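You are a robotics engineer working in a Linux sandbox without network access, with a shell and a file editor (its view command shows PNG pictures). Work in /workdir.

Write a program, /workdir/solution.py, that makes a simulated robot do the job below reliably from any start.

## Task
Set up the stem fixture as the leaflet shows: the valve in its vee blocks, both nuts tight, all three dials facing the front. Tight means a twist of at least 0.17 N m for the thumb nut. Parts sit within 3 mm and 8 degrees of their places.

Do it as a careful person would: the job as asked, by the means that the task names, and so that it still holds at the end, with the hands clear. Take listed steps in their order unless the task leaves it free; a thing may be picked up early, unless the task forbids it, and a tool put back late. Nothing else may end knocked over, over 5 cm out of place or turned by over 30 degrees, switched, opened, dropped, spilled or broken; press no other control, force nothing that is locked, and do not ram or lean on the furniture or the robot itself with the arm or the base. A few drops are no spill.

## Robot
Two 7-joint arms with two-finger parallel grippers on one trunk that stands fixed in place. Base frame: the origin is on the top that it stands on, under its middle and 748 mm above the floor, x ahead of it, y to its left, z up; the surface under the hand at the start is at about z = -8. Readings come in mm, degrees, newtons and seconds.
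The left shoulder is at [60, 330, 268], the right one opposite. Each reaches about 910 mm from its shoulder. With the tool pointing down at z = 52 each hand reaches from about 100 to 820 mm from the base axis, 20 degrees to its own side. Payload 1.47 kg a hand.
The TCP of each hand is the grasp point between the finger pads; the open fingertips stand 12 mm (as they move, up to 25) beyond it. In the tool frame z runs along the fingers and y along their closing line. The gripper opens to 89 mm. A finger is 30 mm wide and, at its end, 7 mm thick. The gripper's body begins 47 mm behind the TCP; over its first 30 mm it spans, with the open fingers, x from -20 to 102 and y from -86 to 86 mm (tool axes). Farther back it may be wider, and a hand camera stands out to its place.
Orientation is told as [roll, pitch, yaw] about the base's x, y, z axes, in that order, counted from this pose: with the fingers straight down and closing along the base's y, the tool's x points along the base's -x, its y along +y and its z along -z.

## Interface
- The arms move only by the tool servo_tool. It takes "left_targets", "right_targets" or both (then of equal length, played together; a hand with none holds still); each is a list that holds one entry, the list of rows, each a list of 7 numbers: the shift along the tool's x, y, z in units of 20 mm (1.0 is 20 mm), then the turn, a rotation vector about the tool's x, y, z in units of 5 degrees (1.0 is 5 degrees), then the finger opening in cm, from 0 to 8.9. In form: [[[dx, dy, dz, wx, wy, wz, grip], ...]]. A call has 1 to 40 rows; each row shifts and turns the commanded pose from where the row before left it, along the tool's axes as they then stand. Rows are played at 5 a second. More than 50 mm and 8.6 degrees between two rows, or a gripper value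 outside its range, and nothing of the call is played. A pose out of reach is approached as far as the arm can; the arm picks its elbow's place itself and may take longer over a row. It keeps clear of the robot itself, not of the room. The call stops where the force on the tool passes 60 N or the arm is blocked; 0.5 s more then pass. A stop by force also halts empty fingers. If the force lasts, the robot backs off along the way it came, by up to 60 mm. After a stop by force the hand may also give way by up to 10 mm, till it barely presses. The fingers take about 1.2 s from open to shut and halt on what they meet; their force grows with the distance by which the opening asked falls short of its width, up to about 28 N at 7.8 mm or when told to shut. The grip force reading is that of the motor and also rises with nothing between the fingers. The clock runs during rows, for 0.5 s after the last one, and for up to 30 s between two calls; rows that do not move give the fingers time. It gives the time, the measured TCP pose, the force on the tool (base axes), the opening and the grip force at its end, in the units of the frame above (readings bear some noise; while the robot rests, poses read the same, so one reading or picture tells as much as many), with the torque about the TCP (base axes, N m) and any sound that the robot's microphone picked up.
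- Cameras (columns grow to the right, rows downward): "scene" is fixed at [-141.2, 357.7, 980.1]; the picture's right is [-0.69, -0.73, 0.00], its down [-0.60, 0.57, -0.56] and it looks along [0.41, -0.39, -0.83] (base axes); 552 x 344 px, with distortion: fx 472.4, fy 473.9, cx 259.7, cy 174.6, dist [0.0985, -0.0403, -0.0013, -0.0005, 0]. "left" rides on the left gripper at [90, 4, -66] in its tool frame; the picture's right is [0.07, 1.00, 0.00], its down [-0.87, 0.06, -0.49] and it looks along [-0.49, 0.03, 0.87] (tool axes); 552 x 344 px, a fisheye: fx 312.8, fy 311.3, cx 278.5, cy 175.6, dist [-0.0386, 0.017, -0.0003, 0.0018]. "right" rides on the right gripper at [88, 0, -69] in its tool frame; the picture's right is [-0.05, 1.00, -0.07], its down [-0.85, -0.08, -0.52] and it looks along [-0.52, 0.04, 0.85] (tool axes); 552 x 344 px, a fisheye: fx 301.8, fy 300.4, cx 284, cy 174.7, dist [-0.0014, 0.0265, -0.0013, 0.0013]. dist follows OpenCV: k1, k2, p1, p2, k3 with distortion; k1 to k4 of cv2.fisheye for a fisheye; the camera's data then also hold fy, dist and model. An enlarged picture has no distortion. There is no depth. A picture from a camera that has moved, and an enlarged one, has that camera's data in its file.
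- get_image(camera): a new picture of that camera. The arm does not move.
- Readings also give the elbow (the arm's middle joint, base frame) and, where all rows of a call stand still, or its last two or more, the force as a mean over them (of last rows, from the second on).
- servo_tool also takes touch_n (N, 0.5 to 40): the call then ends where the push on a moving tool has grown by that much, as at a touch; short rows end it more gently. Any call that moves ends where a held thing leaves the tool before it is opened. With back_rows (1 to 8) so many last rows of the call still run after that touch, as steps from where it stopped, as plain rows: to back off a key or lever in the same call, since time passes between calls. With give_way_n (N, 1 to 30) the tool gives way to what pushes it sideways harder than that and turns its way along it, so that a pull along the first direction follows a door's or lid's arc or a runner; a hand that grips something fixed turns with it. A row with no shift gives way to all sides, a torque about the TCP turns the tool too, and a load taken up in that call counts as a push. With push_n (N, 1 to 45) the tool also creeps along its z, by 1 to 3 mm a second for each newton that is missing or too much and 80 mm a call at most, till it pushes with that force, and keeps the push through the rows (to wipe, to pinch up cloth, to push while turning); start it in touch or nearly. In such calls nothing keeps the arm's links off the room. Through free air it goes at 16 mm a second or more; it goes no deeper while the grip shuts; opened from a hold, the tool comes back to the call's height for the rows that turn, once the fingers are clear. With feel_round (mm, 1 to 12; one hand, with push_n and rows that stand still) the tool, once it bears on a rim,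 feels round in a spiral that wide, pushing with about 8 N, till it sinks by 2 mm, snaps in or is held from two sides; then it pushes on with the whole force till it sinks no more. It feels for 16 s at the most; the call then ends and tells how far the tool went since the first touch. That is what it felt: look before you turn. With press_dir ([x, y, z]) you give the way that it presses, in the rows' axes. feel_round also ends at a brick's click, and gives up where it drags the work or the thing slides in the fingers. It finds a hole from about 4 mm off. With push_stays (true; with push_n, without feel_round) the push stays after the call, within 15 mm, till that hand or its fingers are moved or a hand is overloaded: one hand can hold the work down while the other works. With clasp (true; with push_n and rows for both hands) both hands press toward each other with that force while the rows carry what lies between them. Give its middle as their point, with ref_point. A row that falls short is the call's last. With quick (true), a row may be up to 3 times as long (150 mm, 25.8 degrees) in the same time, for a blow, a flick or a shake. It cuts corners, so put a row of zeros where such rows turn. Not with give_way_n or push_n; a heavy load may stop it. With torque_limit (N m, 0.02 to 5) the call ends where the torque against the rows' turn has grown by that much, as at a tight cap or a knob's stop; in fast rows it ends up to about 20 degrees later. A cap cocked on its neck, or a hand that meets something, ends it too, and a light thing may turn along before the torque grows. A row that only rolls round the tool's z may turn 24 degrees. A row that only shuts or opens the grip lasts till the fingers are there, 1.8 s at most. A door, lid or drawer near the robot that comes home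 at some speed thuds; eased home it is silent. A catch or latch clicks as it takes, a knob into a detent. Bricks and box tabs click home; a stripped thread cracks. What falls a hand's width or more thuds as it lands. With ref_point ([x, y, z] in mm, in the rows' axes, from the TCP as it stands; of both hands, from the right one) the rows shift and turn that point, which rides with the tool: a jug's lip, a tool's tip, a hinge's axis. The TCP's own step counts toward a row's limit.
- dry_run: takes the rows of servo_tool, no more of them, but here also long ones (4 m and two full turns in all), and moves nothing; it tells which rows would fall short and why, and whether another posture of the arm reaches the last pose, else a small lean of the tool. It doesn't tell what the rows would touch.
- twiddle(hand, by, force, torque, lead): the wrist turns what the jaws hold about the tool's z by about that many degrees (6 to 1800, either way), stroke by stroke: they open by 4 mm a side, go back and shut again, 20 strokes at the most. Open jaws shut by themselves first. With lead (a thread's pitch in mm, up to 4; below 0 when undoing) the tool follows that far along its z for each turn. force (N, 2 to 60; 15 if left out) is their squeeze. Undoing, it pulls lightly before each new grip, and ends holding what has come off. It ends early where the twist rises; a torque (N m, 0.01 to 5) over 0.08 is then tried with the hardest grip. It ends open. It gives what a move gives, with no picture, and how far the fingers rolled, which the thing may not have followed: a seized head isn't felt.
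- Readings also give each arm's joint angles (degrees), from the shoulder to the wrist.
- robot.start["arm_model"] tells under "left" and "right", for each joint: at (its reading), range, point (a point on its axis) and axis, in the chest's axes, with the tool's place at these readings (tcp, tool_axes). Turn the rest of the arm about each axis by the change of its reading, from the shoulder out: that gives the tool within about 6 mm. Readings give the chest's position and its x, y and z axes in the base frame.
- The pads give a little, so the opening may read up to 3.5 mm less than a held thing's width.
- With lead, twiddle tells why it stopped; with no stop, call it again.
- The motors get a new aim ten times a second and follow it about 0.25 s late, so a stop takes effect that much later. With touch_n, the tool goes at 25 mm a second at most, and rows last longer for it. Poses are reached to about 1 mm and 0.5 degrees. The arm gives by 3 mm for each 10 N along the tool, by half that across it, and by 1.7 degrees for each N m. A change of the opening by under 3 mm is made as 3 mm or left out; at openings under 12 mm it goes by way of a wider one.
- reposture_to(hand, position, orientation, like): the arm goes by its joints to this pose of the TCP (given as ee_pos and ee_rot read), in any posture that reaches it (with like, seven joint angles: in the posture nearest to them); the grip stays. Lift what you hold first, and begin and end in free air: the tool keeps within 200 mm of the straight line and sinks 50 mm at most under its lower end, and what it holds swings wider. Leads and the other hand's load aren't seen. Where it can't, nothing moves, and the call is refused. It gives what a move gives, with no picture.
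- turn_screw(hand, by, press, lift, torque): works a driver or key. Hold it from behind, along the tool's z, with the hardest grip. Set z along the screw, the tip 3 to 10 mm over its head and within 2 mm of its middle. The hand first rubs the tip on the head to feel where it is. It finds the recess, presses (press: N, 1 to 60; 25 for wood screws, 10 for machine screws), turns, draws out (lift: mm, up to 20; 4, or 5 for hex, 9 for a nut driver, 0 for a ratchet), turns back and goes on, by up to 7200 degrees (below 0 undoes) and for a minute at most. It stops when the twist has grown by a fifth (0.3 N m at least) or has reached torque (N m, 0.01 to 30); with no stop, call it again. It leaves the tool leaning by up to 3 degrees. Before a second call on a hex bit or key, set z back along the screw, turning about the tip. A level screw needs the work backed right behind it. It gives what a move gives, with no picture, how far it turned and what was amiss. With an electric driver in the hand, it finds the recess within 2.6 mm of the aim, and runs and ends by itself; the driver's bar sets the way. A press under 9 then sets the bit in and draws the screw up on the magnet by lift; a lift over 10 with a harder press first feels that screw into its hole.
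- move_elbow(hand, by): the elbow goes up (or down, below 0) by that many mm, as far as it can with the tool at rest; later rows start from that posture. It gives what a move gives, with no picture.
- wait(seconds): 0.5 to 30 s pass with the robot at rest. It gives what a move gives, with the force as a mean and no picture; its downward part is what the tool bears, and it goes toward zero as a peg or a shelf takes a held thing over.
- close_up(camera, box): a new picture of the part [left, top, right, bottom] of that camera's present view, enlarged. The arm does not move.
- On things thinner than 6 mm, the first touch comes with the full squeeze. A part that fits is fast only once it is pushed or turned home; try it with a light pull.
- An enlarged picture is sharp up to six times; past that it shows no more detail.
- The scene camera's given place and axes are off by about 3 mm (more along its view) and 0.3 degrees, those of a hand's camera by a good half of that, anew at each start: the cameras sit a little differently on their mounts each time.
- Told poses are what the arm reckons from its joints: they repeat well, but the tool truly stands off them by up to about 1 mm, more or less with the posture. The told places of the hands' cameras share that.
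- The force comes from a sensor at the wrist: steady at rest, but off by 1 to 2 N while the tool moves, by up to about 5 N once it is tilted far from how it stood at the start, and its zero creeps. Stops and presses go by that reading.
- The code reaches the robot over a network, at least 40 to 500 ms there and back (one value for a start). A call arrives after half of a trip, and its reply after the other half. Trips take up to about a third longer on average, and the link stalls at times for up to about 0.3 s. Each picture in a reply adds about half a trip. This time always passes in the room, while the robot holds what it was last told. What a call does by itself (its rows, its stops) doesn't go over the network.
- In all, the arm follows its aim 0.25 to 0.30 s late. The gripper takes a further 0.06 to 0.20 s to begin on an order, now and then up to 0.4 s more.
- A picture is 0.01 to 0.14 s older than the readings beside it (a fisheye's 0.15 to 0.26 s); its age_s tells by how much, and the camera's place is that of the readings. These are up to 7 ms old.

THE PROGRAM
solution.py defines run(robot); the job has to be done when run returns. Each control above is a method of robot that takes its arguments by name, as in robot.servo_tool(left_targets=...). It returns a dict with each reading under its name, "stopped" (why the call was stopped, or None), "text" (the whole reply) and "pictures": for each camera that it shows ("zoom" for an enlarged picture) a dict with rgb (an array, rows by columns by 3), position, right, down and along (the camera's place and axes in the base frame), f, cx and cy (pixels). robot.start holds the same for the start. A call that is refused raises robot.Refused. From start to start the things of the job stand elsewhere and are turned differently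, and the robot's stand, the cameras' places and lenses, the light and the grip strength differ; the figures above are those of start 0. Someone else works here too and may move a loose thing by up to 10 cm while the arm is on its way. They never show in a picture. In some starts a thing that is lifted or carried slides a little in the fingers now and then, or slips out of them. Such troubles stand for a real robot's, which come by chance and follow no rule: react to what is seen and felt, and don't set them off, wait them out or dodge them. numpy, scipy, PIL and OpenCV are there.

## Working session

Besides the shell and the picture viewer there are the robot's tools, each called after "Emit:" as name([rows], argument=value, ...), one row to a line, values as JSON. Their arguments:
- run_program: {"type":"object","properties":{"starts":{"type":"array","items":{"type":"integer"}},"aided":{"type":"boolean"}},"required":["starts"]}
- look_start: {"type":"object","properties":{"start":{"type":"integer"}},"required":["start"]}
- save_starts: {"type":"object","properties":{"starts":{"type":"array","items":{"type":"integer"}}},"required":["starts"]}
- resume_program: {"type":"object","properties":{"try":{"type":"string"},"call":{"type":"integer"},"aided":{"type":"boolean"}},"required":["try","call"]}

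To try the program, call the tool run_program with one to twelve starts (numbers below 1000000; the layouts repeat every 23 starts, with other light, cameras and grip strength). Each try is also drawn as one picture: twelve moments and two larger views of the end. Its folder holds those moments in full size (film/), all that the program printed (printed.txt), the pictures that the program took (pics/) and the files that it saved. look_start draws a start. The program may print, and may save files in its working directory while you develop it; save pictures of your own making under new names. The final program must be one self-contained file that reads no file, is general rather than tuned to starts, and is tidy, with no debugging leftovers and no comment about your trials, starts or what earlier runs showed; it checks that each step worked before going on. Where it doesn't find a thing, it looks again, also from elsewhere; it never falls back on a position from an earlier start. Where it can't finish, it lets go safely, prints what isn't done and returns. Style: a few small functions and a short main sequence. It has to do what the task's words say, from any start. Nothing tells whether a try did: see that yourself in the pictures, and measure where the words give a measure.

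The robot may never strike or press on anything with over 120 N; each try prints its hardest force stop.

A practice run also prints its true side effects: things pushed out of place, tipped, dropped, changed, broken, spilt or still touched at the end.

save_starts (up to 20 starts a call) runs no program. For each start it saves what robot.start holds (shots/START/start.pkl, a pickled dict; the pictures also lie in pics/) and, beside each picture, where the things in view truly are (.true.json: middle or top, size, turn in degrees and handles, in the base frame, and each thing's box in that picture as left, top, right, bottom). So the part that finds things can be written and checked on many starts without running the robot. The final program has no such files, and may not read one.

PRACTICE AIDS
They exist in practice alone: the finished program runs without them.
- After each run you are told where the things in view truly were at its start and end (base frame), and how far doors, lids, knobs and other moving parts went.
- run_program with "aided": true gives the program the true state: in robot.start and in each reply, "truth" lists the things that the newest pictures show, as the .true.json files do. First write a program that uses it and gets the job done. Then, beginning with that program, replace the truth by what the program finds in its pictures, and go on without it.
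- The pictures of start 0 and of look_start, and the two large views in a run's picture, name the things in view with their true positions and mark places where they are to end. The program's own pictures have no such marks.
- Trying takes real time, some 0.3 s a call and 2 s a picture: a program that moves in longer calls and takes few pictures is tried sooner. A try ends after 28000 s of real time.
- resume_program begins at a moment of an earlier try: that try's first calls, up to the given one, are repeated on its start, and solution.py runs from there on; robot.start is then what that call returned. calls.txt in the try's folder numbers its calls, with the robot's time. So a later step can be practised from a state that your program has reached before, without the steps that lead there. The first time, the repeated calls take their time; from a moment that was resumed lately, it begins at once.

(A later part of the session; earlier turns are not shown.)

View /workdir/pics/v.png

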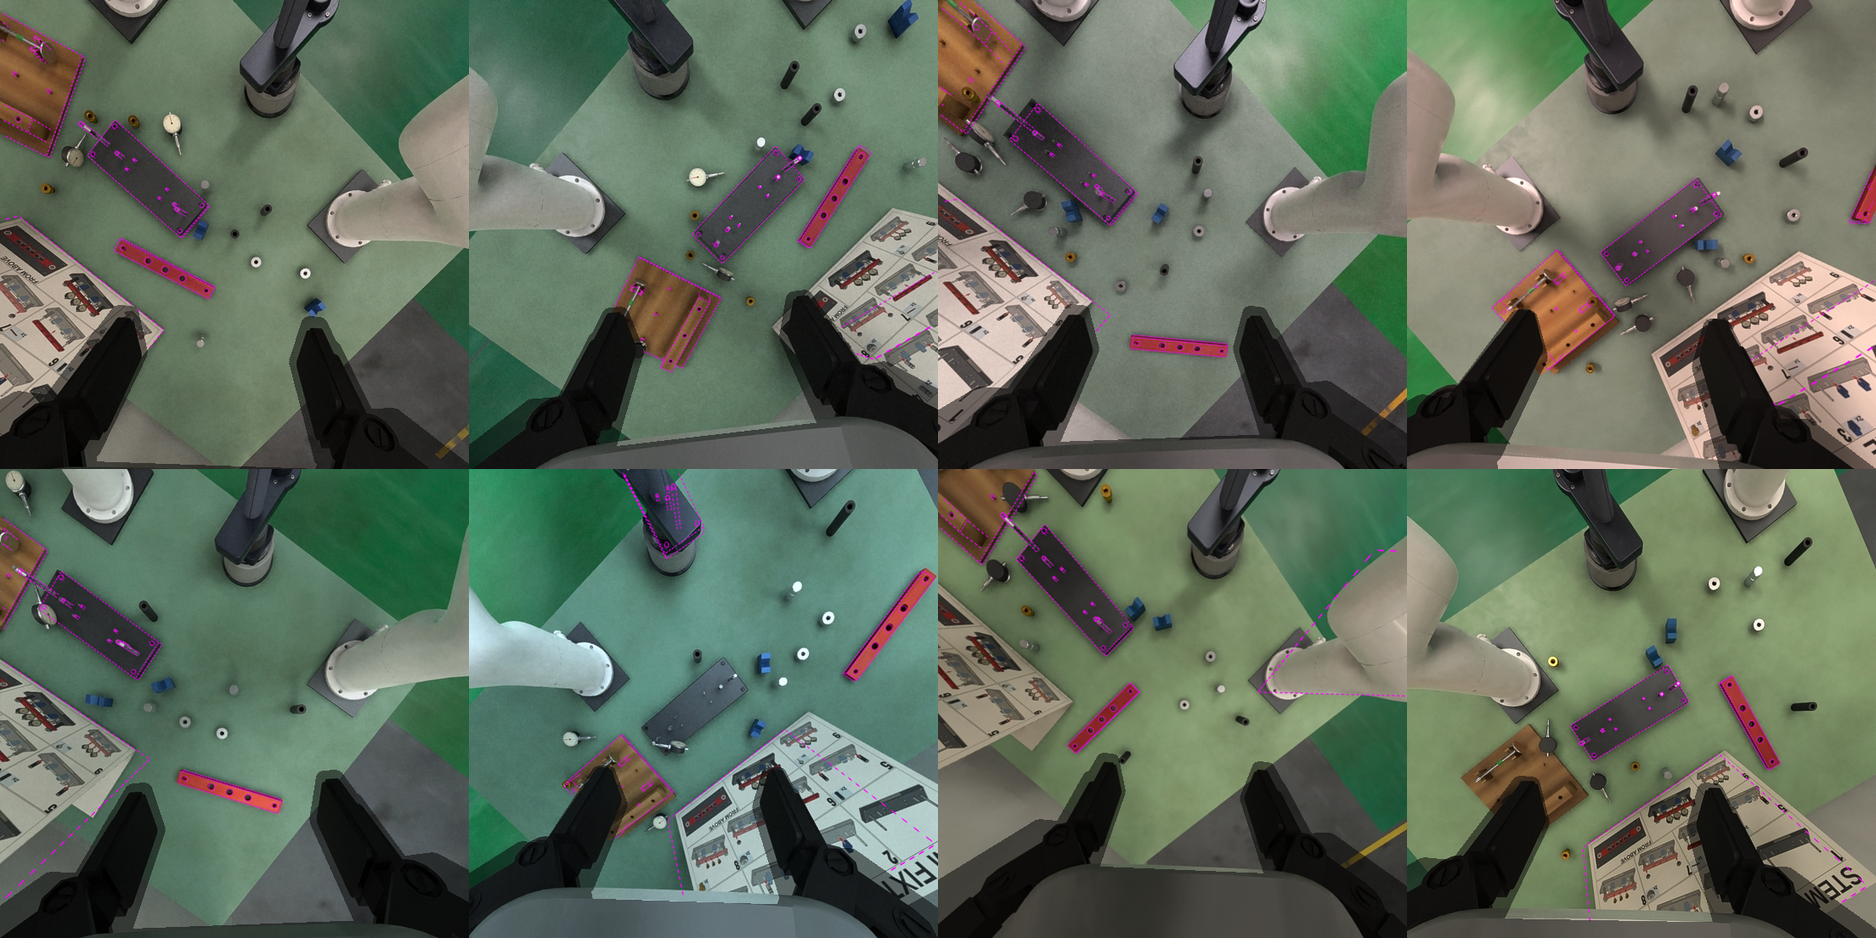

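```bash
cd /workdir && ls && ls src dev runs && wc -l src/* dev/* && cat src/a_geom.py src/b_kit.py
```

```text
dev
mont.py
pics
runs
shots
solution.py
src
start0
t1.py
t2.py
t3.out
t3.py
t4.py
t5.py
tab.py
dev:
base0.py
util.py

runs:
003_start4
004_start0
005_start0
006_start17
007_start0
007_start2
007_start31
007_start7

src:
a_geom.py
b_kit.py
c_vision.py
d_find.py
e_arm.py
  188 src/a_geom.py
  110 src/b_kit.py
  113 src/c_vision.py
  120 src/d_find.py
  212 src/e_arm.py
   53 dev/base0.py
   17 dev/util.py
  813 total
"""Sets up the stem fixture: finds the parts with the hand cameras and fits them in the leaflet's order.

Lengths are in mm and angles in degrees; a pose is a 4 x 4 matrix in the base frame.
"""
from dataclasses import dataclass
from functools import cached_property, lru_cache
from itertools import product

import cv2
import numpy as np
from numpy.lib.stride_tricks import sliding_window_view
from numpy.linalg import inv, norm
from scipy.spatial import ConvexHull
from scipy.spatial.transform import Rotation

# ---------------------------------------------------------------- poses

X, Y, Z = np.eye(3)


def shift(x, y, z):
    pose = np.eye(4)
    pose[:3, 3] = x, y, z
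    return pose


def turn(vector):
    pose = np.eye(4)
    pose[:3, :3] = cv2.Rodrigues(np.radians(np.asarray(vector, float)))[0]
    return pose


def nudge(step):
    """The pose that shifts by step[:3] and turns by the rotation vector step[3:6]."""
    return shift(*step[:3]) @ turn(step[3:6])


def moved_to(pose, point):
    return shift(*(point - pose[:3, 3])) @ pose


def apply(pose, points):
    return np.asarray(points) @ pose[:3, :3].T + pose[:3, 3]


def rotation_vector(pose):
    return Rotation.from_matrix(pose[..., :3, :3]).as_rotvec(degrees=True)


def unit(vector):
    return vector / (norm(vector, axis=-1, keepdims=True) + 1e-12)


def angle(a, b):
    return np.degrees(np.arccos(np.clip((unit(a) * unit(b)).sum(-1), -1, 1)))


def bearing(vector):
    return np.degrees(np.arctan2(vector[..., 1], vector[..., 0]))


def distance(a, b):
    return norm(a[:3, 3] - b[:3, 3])


def swing(a, b):
    """The least turn that takes direction a to direction b."""
    return turn(unit(np.cross(a, b)) * angle(a, b))


def spins(count, span=360):
    return np.array([turn(Z * span * k / count) for k in range(count)])


# ---------------------------------------------------------------- shapes

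def box(xs, ys, zs):
    return np.array(list(product(xs, ys, zs)), float)


def lathe(profile, pose=np.eye(4), sides=32):
    """Corners of a solid turned about z from (radius, height) pairs."""
    a = np.linspace(0, 2 * np.pi, sides, endpoint=False)
    return apply(pose, np.vstack([np.c_[r * np.cos(a), r * np.sin(a), np.full(sides, h)] for r, h in profile]))


def surface_samples(hull, pitch):
    """Points spread evenly over a convex hull, each with its outward normal."""
    corners = hull.points[hull.simplices]
    areas = norm(np.cross(corners[:, 1] - corners[:, 0], corners[:, 2] - corners[:, 0]), axis=1) / 2
    random = np.random.default_rng(0)
    faces = random.choice(len(areas), int(5 * hull.area / pitch ** 2) + 1, p=areas / areas.sum())
    points = np.einsum('nk,nkd->nd', random.dirichlet([1, 1, 1], len(faces)), corners[faces])
    kept = np.unique(np.round(points / pitch), axis=0, return_index=True)[1]
    return np.c_[points, hull.equations[faces, :3]][kept]


def edge_samples(a, b, normals, pitch):
    """Rows of (point, tangent, the normals of both faces) along the edge from a to b."""
    count = int(np.ceil(norm(b - a) / pitch))
    return [[a + (b - a) * (k + .5) / count, (b - a) / count, *normals] for k in range(count)]


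def hull_edges(hull, pitch):
    samples = []
    for face, others in enumerate(hull.neighbors):
        for corner, other in enumerate(others):
            normals = hull.equations[[face, other], :3]
            if face < other and normals[0] @ normals[1] < .9999:
                samples += edge_samples(*hull.points[np.delete(hull.simplices[face], corner)], normals, pitch)
    return np.array(samples)


def loop_edges(loop, pitch):
    normal = unit(np.cross(loop[1] - loop[0], loop[2] - loop[1]))
    sides = zip(loop, np.roll(loop, -1, 0))
    return np.array([row for a, b in sides for row in edge_samples(a, b, [normal, normal], pitch)])


class Shape:
    """Convex solids, each of one tone, with marks (rims of holes, labels) as loops on their faces."""

    def __init__(self, solids, marks=(), scale=1.):
        self.tones = [tone for tone, _ in solids]
        self.solids = [corners * scale for _, corners in solids]
        self.corners = np.vstack(self.solids)
        self.middle = (self.corners.min(0) + self.corners.max(0)) / 2
        self.radius = norm(self.corners - self.middle, axis=1).max()
        self.hulls = [ConvexHull(corners) for corners in self.solids]
        self.planes = [np.unique(hull.equations.round(5), axis=0) for hull in self.hulls]
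        self.marks = [loop * scale for loop in marks]

    def outside(self, points, but=None):
        """How far points lie outside the solids (a lower bound)."""
        gaps = [(points @ p[:, :3].T + p[:, 3]).max(1) for k, p in enumerate(self.planes) if k != but]
        return np.min(gaps, 0) if gaps else np.ones(len(points))

    @cached_property
    def edges(self):
        rows = [hull_edges(hull, self.radius / 18) for hull in self.hulls]
        rows = np.vstack([r[self.outside(r[:, 0], but=k) > .05] for k, r in enumerate(rows)])
        creased = angle(rows[:, 2], rows[:, 3]) > 35
        rows = np.vstack([rows] + [loop_edges(loop, self.radius / 18) for loop in self.marks])
        return *rows.transpose(1, 0, 2).copy(), np.r_[creased, np.ones(len(rows) - len(creased), bool)]

    @cached_property
    def patches(self):
        """A few rows of (point, normal, number of the solid) on the outer surface."""
        pitch = np.sqrt(sum(hull.area for hull in self.hulls) / 160)
        rows = [surface_samples(hull, pitch) for hull in self.hulls]
        return np.vstack([np.insert(r, 6, k, 1)[self.outside(r[:, :3], but=k) > .05] for k, r in enumerate(rows)])

    @cached_property
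    def skin(self):
        """Points all over the surface, closer together on the small solids."""
        pitches = [np.clip(np.sqrt(hull.area) / 16, 3, 9) for hull in self.hulls]
        return np.vstack([self.corners] + [surface_samples(h, p)[:, :3] for h, p in zip(self.hulls, pitches)])

    def hides(self, points, eye):
        hidden = np.zeros(len(points), bool)
        for planes in self.planes:
            near = points @ planes[:, :3].T + planes[:, 3] + .2
            far = planes[:, :3] @ eye + planes[:, 3] + .2
            cut = near / (near - far + 1e-9)
            hidden |= np.where(near > far, cut, 0).max(1, initial=0) < np.where(near > far, 1, cut).min(1, initial=1)
        return hidden

    def outline(self, eye):
        """Points and tangents of the edges that an eye sees."""
        points, tangents, left, right, creased = self.edges
        front = [np.einsum('nd,nd->n', eye - points, normals) > 0 for normals in (left, right)]
        drawn = np.flatnonzero((front[0] != front[1]) | (creased & front[0]))
        drawn = drawn[~self.hides(points[drawn], eye)]
        return points[drawn], tangents[drawn]


@dataclass(eq=False)
class Thing:
    name: str
    shape: Shape
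    pose: np.ndarray
    fixed: bool = False

    @property
    def middle(self):
        return apply(self.pose, self.shape.middle)


# ---------------------------------------------------------------- the kit, at scale 1
# The plate's x runs to the right and its y to the back as seen from the front, the side with the label.
# A dial's z runs up its stem and it faces along its -y. The valve's head lies along its z.

PLATE_TOP, PIN_TOP, STOP_PIN_TOP, STUD_TOP = 15.2, 28., 40.9, 95.
STUDS, STOP_PINS, VEE_PINS, GAUGE_HOLES = (-104.9, 104.9), (-79., 67.7), (-42.9, 42.9), (-42.9, 0., 42.9)
BRIDGE_TOP = PLATE_TOP + 49.7 + 11.4
SAME, ON_SIDE, UPSIDE_DOWN = np.eye(4), turn(90 * Y), turn(180 * Y)


def ring(radius, height, pose=SAME):
    return lathe([(radius, height)], pose)


def pin(x, y, radius, top, chamfer):
    return 'steel', lathe([(radius, PLATE_TOP), (radius, top - chamfer), (radius - chamfer, top)], shift(x, y, 0), 16)


def rod(*profile):
    return 'steel', lathe(profile, sides=16)


def vee_half(side):
    section = (0, -15.8), (19.6, -15.8), (19.6, 15.8), (9.1, 15.8), (0, 6.8)
    return 'blue', np.array([(x, side * y, z) for x in (-9.4, 9.4) for y, z in section])


DRAWINGS = {
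    'plate': ([('dark', box([-126.4, 126.4], [-46.7, 46.7], [0, PLATE_TOP]))]
              + [pin(x, 0, 3.7, STUD_TOP, .9) for x in STUDS] + [pin(x, 0, 3.7, STOP_PIN_TOP, .6) for x in STOP_PINS]
              + [pin(x, y, 2.25, PIN_TOP, .6) for x in VEE_PINS for y in (-12.15, 12.15)]
              + [('dark', lathe([(4.8, PLATE_TOP), (4.8, 19.1)], shift(x, y, 0) @ turn(30 * Z), 6))
                 for x in (-116.7, 116.7) for y in (-36.4, 36.4)],
              [np.array([[-42, -46.7, 2.5], [42, -46.7, 2.5], [42, -46.7, 12], [-42, -46.7, 12]])]),
    'tray': ([('wood', box([-102.5, 102.5], [-106, 106], [0, 7.5])), ('wood', box([-94, 94], [53, 79.7], [7.5, 47]))]
             + [('wood', lathe([(2.8, 7.5), (2.8, 15)], shift(x, -13.5, 0), 12)) for x in (-70.3, 0, 70.3)]
             + [('wood', np.array([(x + dx, -74.2 + side * y, z) for dx in (-5, 5)
                                   for y, z in ((0, 7.5), (13, 7.5), (13, 33), (9.5, 33), (0, 23.5))]))
                for x in (-40, 46) for side in (-1, 1)],
             [ring(4.7, 47, shift(x, 66.2, 0)) for x in (-70.3, 0, 70.3)]),
    'leaflet': ([('paper', apply(turn(60 * X), box([-202.5, 202.5], [0, 289], [-.5, 0])))], []),
    'vee block': ([vee_half(-1), vee_half(1)], [ring(3.9, 15.8, shift(0, y, 0) @ UPSIDE_DOWN) for y in (-12.15, 12.15)]),
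    'end stop': ([('steel', lathe([(9.5, -18.65), (9.5, 17.5), (8.33, 18.65)]))],
                 [ring(9.5, 6.6), ring(5.3, 18.65, UPSIDE_DOWN)]),
    'valve': ([rod((3, -63), (3, 1.2)), ('green', lathe([(3.1, 1.2), (3.1, 10)], sides=16)), rod((3, 10), (3, 49)),
               rod((3, 49), (7.3, 56.2)), ('steel', lathe([(7.3, 56.2), (15.8, 61.2), (15.8, 63)]))],
              [ring(3.1, z * side, pose) for z in (1.2, 10) for side, pose in ((1, SAME), (-1, UPSIDE_DOWN))]),
    'pillar': ([('dark', lathe([(8.7, -24.85), (9.2, -24.35), (9.2, 24.35), (8.7, 24.85)]))],
               [ring(5.35, 24.85, pose) for pose in (SAME, UPSIDE_DOWN)]),
    'bridge': ([('red', box([-118.4, 118.4], [-14.8, 14.8], [-5.7, 5.7]))],
               [ring(5.4 if x in STUDS else 7.8, 5.7, shift(x, 0, 0) @ pose)
                for x in STUDS + GAUGE_HOLES for pose in (SAME, UPSIDE_DOWN)]),
    'nut': ([('steel', lathe([(12, -1.9), (11.5, 7.15)])), ('steel', lathe([(7.8, -7.15), (7.8, -1.9)]))],
            [ring(5, 7.15, pose) for pose in (SAME, UPSIDE_DOWN)]),
    'bush': ([('brass', lathe([(10.3, 1.7), (10.3, 9), (9.8, 9.5)])), ('brass', lathe([(6.3, -9.5), (6.4, 1.7)]))],
             [ring(5.4, 9.5), ring(4.3, 9.5, UPSIDE_DOWN)]),
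    'dial': ([('dark', lathe([(17.7, -8.9), (17.7, 5.2)], turn(90 * X))),
              ('paper', lathe([(19, 5.2), (19, 7.9), (18, 8.9)], turn(90 * X))),
              rod((2.5, 17), (2.5, 25.2)), rod((6.4, -17.6), (6.4, -22.2)),
              rod((3.8, -22.2), (3.8, -43), (1.7, -46)), rod((1.7, -46), (1.7, -57.5), (.8, -60))],
             [ring(1.9, 8.9, turn(90 * X))]),
}
COUNTS = {'vee block': 2, 'end stop': 2, 'valve': 1, 'pillar': 2, 'bridge': 1, 'nut': 2, 'bush': 3, 'dial': 3}
ROUND = 'end stop', 'valve', 'pillar', 'nut', 'bush'

# The ways in which a part can lie, from the handiest to the least handy.
RESTS = {
    'vee block': [SAME, ON_SIDE, turn(90 * X), UPSIDE_DOWN],
    'end stop': [SAME, ON_SIDE, UPSIDE_DOWN],
    'valve': [turn(84 * Y), ON_SIDE, UPSIDE_DOWN],
    'pillar': [SAME, ON_SIDE],
    'bridge': [SAME, turn(90 * X)],
    'nut': [SAME, ON_SIDE, UPSIDE_DOWN, turn(52 * Y)],
    'bush': [SAME, ON_SIDE, UPSIDE_DOWN, turn(71 * Y)],
    'dial': [turn(75 * Y), turn(75 * Y) @ turn(180 * Z), turn(-90 * X), turn(90 * X)],
}

# Where a part can be gripped: the middle between the pads, the closing line's bearing, the width,
# and the half sizes of the patch that a pad can touch (across and along the part's z).
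GRIPS = {
    'vee block': [(0, 90, 39.2, 9, 15.8), (0, 0, 18.8, 19, 15.8)],
    'end stop': [(0, 90, 19, 0, 18)],
    'valve': [(z, 90, 6, 0, 15) for z in (-8, 4, 14, 28)],
    'pillar': [(0, 90, 18.4, 0, 24.3)],
    'bridge': [(0, 90, 29.6, 60, 5.7)],
    'nut': [(2.6, 90, 23.6, 0, 4.5), (-4.5, 90, 15.6, 0, 2.6)],
    'bush': [(5.5, 90, 20.4, 0, 3.8), (-3.9, 90, 12.7, 0, 5.5)],
    'dial': [(0, 90, 17.8, 12, 16), (0, 0, 37, 8.8, 0)],
}


@lru_cache
def shape_of(name, scale):
    return Shape(*DRAWINGS[name], scale)


def symmetries(name):
    """The turns that leave a part looking the same."""
    turns = spins(24 if name in ROUND else 1 if name == 'dial' else 2)
    return np.vstack([turns, turns @ UPSIDE_DOWN]) if name in ('pillar', 'bridge') else turns


def resting_turns(name, count=36):
    """The orientations in which to look for a thing."""
    rests = RESTS.get(name, [SAME])
    if name == 'dial':
        rests = rests + [SAME] + [ON_SIDE @ turn(roll * Z) for roll in (45, 135, 225, 315)]
    return [spin @ rest for rest in rests for spin in spins(1 if name in ROUND and abs(rest[2, 2]) > .99 else count)]
```

```bash
cd /workdir && cat src/c_vision.py src/d_find.py
```

```text
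# ---------------------------------------------------------------- pictures

class View:
    """A picture without distortion, its camera's pose, and the things that may hide others in it."""

    def __init__(self, image, pose, focal, centre, screens=(), side=None):
        self.image, self.pose, self.focal, self.centre = image, pose, focal, np.array(centre)
        self.screens, self.side = list(screens), side
        self.eye = pose[:3, 3]

    def project(self, points):
        local = (points - self.eye) @ self.pose[:3, :3]
        return self.centre + self.focal * local[..., :2] / np.maximum(local[..., 2:], 1)

    def ray(self, pixel):
        return unit(self.pose[:3, :3] @ np.r_[(pixel - self.centre) / self.focal, 1])

    def at_height(self, pixel, height):
        ray = self.ray(pixel)
        return self.eye + ray * (height - self.eye[2]) / min(ray[2], -.05)

    def shows(self, points, border=3):
        pixels = self.project(points)
        shown = ((pixels > border) & (pixels < np.array(self.image.shape[1::-1]) - 1 - border)).all(1)
        shown &= sample(self.image, pixels)[:, 3] > .99
        for screen in self.screens:
            back = inv(screen.pose)
            shown &= ~screen.shape.hides(apply(back, points), apply(back, self.eye))
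        return shown

    def crop(self, point, radius, size):
        """The picture that the camera would give if aimed at a ball, size pixels across."""
        pose = moved_to(swing(self.pose[:3, 2], point - self.eye) @ self.pose, self.eye)
        focal, centre = size / 2 * norm(point - self.eye) / radius, [(size - 1) / 2] * 2
        old, new = (np.array([[f, 0, c[0]], [0, f, c[1]], [0, 0, 1]])
                    for f, c in ((self.focal, self.centre), (focal, centre)))
        warp = new @ pose[:3, :3].T @ self.pose[:3, :3] @ inv(old)
        smooth = cv2.GaussianBlur(self.image, (0, 0), max(.3, .45 * self.focal / focal))
        return View(cv2.warpPerspective(smooth, warp, (size, size)), pose, focal, centre, self.screens, self.side)

    @cached_property
    def slopes(self):
        """Edge strength as a vector at twice the angle of the edge's normal."""
        logs = cv2.GaussianBlur(np.log(self.image[..., :3] + .15), (0, 0), .6)
        dx, dy = (cv2.Scharr(logs, -1, *d) / 32 for d in ((1, 0), (0, 1)))
        field = np.dstack([(dx * dx - dy * dy).mean(2), 2 * (dx * dy).mean(2)])
        field *= cv2.erode(self.image[..., 3], np.ones((5, 5)))[..., None] > .99
        return field / np.sqrt(norm(field, axis=2, keepdims=True) + 1e-12)


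def sample(image, pixels):
    flat = np.float32(pixels).reshape(len(pixels), -1, 2) if len(pixels) else np.zeros((1, 1, 2), np.float32)
    values = cv2.remap(image, flat, None, cv2.INTER_LINEAR)
    return values[:len(pixels)].reshape(pixels.shape[:-1] + image.shape[2:])


def drawing(shape, pose, view):
    """Where a shape's edges fall in a view: (own points, pixels, unit normals, lengths in pixels)."""
    points, tangents = shape.outline(apply(inv(pose), view.eye))
    shown = view.shows(apply(pose, points))
    points, tangents = points[shown], tangents[shown]
    pixels = view.project(apply(pose, points))
    along = view.project(apply(pose, points + tangents)) - pixels
    return points, pixels, unit(along)[:, ::-1] * [1, -1], norm(along, axis=1)


def doubled(normals):
    return np.c_[normals[:, 0] ** 2 - normals[:, 1] ** 2, 2 * normals.prod(1)]


def nearest_edges(view, pixels, normals, reach):
    """For each drawn point: the offset along its normal to a like edge in the picture, and its clearness."""
    steps = np.arange(-reach - 1, reach + 2.)
    slopes = sample(view.slopes, pixels[:, None] + steps[:, None] * normals[:, None])
    strength = np.maximum(np.einsum('nkd,nd->nk', slopes, doubled(normals)), 0)
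    before, here, after = strength[:, :-2], strength[:, 1:-1], strength[:, 2:]
    clear = here ** 2 / (here ** 2 + FAINT_EDGE ** 2) * (here / (norm(slopes[:, 1:-1], axis=2) + 1e-9)) ** 3
    clear *= (here >= before) & (here >= after)
    offsets = steps[1:-1] + np.clip((after - before) / (4 * here - 2 * before - 2 * after + 1e-9), -.5, .5)
    best = np.arange(len(pixels)), (clear * here ** .25 * np.exp(-(offsets / reach) ** 2)).argmax(1)
    return offsets[best], clear[best]


FAINT_EDGE = .02


def adjust(shape, pose_in, spreads, views, reaches):
    """Finds the numbers x (about 0, with these spreads) that lay the edges of pose_in(x, view) on the views."""
    x, spreads = np.zeros(len(spreads)), np.array(spreads, float)
    for reach in reaches:
        rows, gaps, weights = [], [], []
        for view in views:
            points, pixels, normals, lengths = drawing(shape, pose_in(x * spreads, view), view)
            offsets, clear = nearest_edges(view, pixels, normals, reach)
            varied = [view.project(apply(pose_in((x + d) * spreads, view), points)) for d in .01 * np.eye(len(x))]
            rows.append(((varied - pixels) * normals).sum(2).T / .01)
            gaps.append(offsets)
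            weights.append(clear * np.minimum(lengths, 4) / (2 * reach ** 2))
        rows, gaps, weights, step = np.vstack(rows), np.hstack(gaps), np.hstack(weights), 0 * x
        for softness in (1, .5, .3, .3):
            weighted = rows.T * weights / (1 + ((gaps - rows @ step) / (softness * reach)) ** 2) ** 2
            step = np.linalg.solve(weighted @ rows + np.eye(len(x)), weighted @ gaps - x)
        x = x + step
    return x * spreads


def edge_match(shape, pose, view):
    """The share of a shape's edges that the view shows where they should be."""
    _, pixels, normals, lengths = drawing(shape, pose, view)
    offsets, clear = nearest_edges(view, pixels, normals, 2)
    return (clear * np.exp(-(offsets / 1.5) ** 2)) @ lengths / (lengths.sum() + 10)


# ---------------------------------------------------------------- finding things in a picture

TONES = 'table', 'dark', 'steel', 'paper', 'blue', 'red', 'green', 'brass', 'wood'


def ramp(value, zero, one):
    return np.clip((value - zero) / (one - zero), 0, 1)


def tone_likeness(colours):
    """How well colours, given as multiples of the table's colour, suit each of the TONES."""
    r, g, b = np.moveaxis(np.log(colours[..., :3] + .04), -1, 0)
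    redder, bluer, light = r - g, b - g, (r + g + b) / 3
    plain = ramp(redder, .75, .5) * ramp(redder, -.35, -.15) * ramp(bluer, .65, .45) * ramp(bluer, -.4, -.2)
    grey = plain * ramp(redder + bluer, .05, .2)
    return np.stack([ramp(np.hypot(redder, bluer), .2, .1) * ramp(light, -1, -.7),
                     plain * ramp(light - .25 * grey, -.4, -.8),
                     np.maximum(grey, .4 * plain) * ramp(light, -1.1, -.6),
                     grey * ramp(light, -.4, -.1),
                     ramp(bluer - redder, .35, .6),
                     ramp(redder, .7, 1) * ramp(bluer, -.4, -.15),
                     ramp(redder + bluer, -.3, -.7) * ramp(redder, 0, -.2),
                     ramp(bluer, -.4, -.8) * ramp(redder, -.1, .1),
                     ramp(redder, .3, .5) * ramp(redder, 1.3, 1.1) * ramp(bluer, -.05, -.25)], -1)


def surface_tones(shape, pose, view):
    """Pixels on the surface that a view sees of a shape, their tones' numbers and their weights."""
    eye = apply(inv(pose), view.eye)
    points, normals, solids = np.split(shape.patches, [3, 6], 1)
    facing = (unit(eye - points) * normals).sum(1)
    seen = np.flatnonzero(facing > .2)
    seen = seen[~shape.hides(points[seen], eye) & view.shows(apply(pose, points[seen]))]
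    tones = np.array([TONES.index(tone) for tone in shape.tones])[solids[seen, 0].astype(int)]
    return view.project(apply(pose, points[seen])), tones, facing[seen] / (facing[seen].sum() + 1)


def match(shape, pose, views):
    """From 0 to 1: how well the edges and colours in the views agree with a shape at this pose."""
    scores = []
    for view in views:
        pixels, tones, weights = surface_tones(shape, pose, view)
        likeness = tone_likeness(sample(view.image, pixels))[np.arange(len(tones)), tones]
        scores.append(edge_match(shape, pose, view) * min(1, .15 + 1.3 * likeness @ weights))
    return np.mean(scores)


def framed(views, shape, pose, size=180):
    """The views cut down to a shape, no finer than they are sharp."""
    middle, radius = apply(pose, shape.middle), 1.2 * shape.radius + 4
    return [v.crop(middle, radius, int(min(size, 2.6 * radius * v.focal / norm(middle - v.eye)))) for v in views]


def slide(shape, poses, view, slack):
    """Slides each pose across a view by up to slack; gives (score, pose) at its best place, the best first."""
    cell = max(.7, shape.radius / 30)
    steps = int(slack / cell) + 1
    size = 2 * (int(1.5 * shape.radius / cell) + steps + 3)
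    view = view.crop(apply(poses[0], shape.middle), size * cell / 2, size)
    view.screens = []
    strength = norm(view.slopes, axis=2, keepdims=True)
    directions = np.exp(2j * np.pi * np.arange(12) / 12)
    alike = np.maximum(unit(view.slopes) @ np.float32([directions.real, directions.imag]), 0)
    edges = cv2.dilate(alike ** 2 * strength ** 2 / (strength ** 2 + 4 * FAINT_EDGE ** 2), np.ones((3, 3)))
    maps = np.ascontiguousarray(np.dstack([cv2.blur(edges, (3, 3)), tone_likeness(view.image)]).transpose(2, 1, 0))
    windows = sliding_window_view(maps, (2 * steps + 1,) * 2, axis=(1, 2))
    found = []
    for pose in poses:
        _, pixels, normals, lengths = drawing(shape, pose, view)
        spots, tones, weights = surface_tones(shape, pose, view)
        layers = np.r_[np.round(bearing(normals) / 15).astype(int) % 12, tones + 12]
        u, v = np.clip(np.round(np.vstack([pixels, spots])).astype(int) - steps, 0, windows.shape[1] - 1).T
        scores = np.tensordot(np.float32(np.r_[lengths / (lengths.sum() + 20), .6 * weights]), windows[layers, u, v], 1)
        middle = apply(pose, shape.middle)
        pixel = view.project(middle) + np.unravel_index(scores.argmax(), scores.shape) - steps
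        found.append((scores.max() / 1.6, shift(*(view.at_height(pixel, middle[2]) - middle)) @ pose))
    return sorted(found, key=lambda pair: -pair[0])


def refine(shape, pose, views, spreads, axes=SAME):
    """Fits a pose to the views, within spreads along and about the given axes; gives (match, pose)."""
    for size, reaches in ((90, (4, 3, 2)), (200 if shape.radius < 40 else 330, (4, 3, 2, 2))):
        pivot, cuts = moved_to(axes, apply(pose, shape.middle)), framed(views, shape, pose, size)
        local = inv(pivot) @ pose
        pose = pivot @ nudge(adjust(shape, lambda x, _: pivot @ nudge(x) @ local, spreads, cuts, reaches)) @ local
    return match(shape, pose, cuts), pose


def laid(shape, orientation, point):
    """The pose of a shape that has this orientation and rests on a level face at a point."""
    corners, middle = apply(orientation, shape.corners), apply(orientation, shape.middle)
    return shift(*(point - [middle[0], middle[1], corners[:, 2].min()])) @ orientation


def peaks(image, spacing, least):
    """Pixels of an image's local maxima, the highest first."""
    v, u = np.nonzero((image >= cv2.dilate(image, np.ones((spacing, spacing)))) & (image > least))
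    return np.c_[u, v][np.argsort(-image[v, u])].astype(float)


def find_by_tone(name, shape, tone, view, floor, slack=70):
    """Looks for a large thing where its tone gathers; gives the best (match, pose)."""
    pixel_size = (view.eye[2] - floor) / view.focal
    spread = np.sqrt(sum(h.area for h, t in zip(shape.hulls, shape.tones) if t == tone)) / 6 / pixel_size
    likeness = cv2.GaussianBlur(tone_likeness(view.image)[..., TONES.index(tone)] * view.image[..., 3], (0, 0), spread)
    found = []
    for pixel in peaks(likeness, int(4 * spread) + 3, .25)[:3]:
        point = view.at_height(pixel, floor + shape.patches[:, 2].mean().clip(0)) * [1, 1, 0] + floor * Z
        found += slide(shape, [laid(shape, o, point) for o in resting_turns(name, 60)], view, slack)
    found.sort(key=lambda pair: -pair[0])
    return best_of(refine(shape, pose, [view], LYING) for _, pose in found[:5])


def best_of(pairs):
    return max(pairs, key=lambda pair: pair[0], default=(0, None))


LYING, FREE = (8, 8, 4, .01, .01, 8), (8, 8, 8, 10, 10, 10)
```

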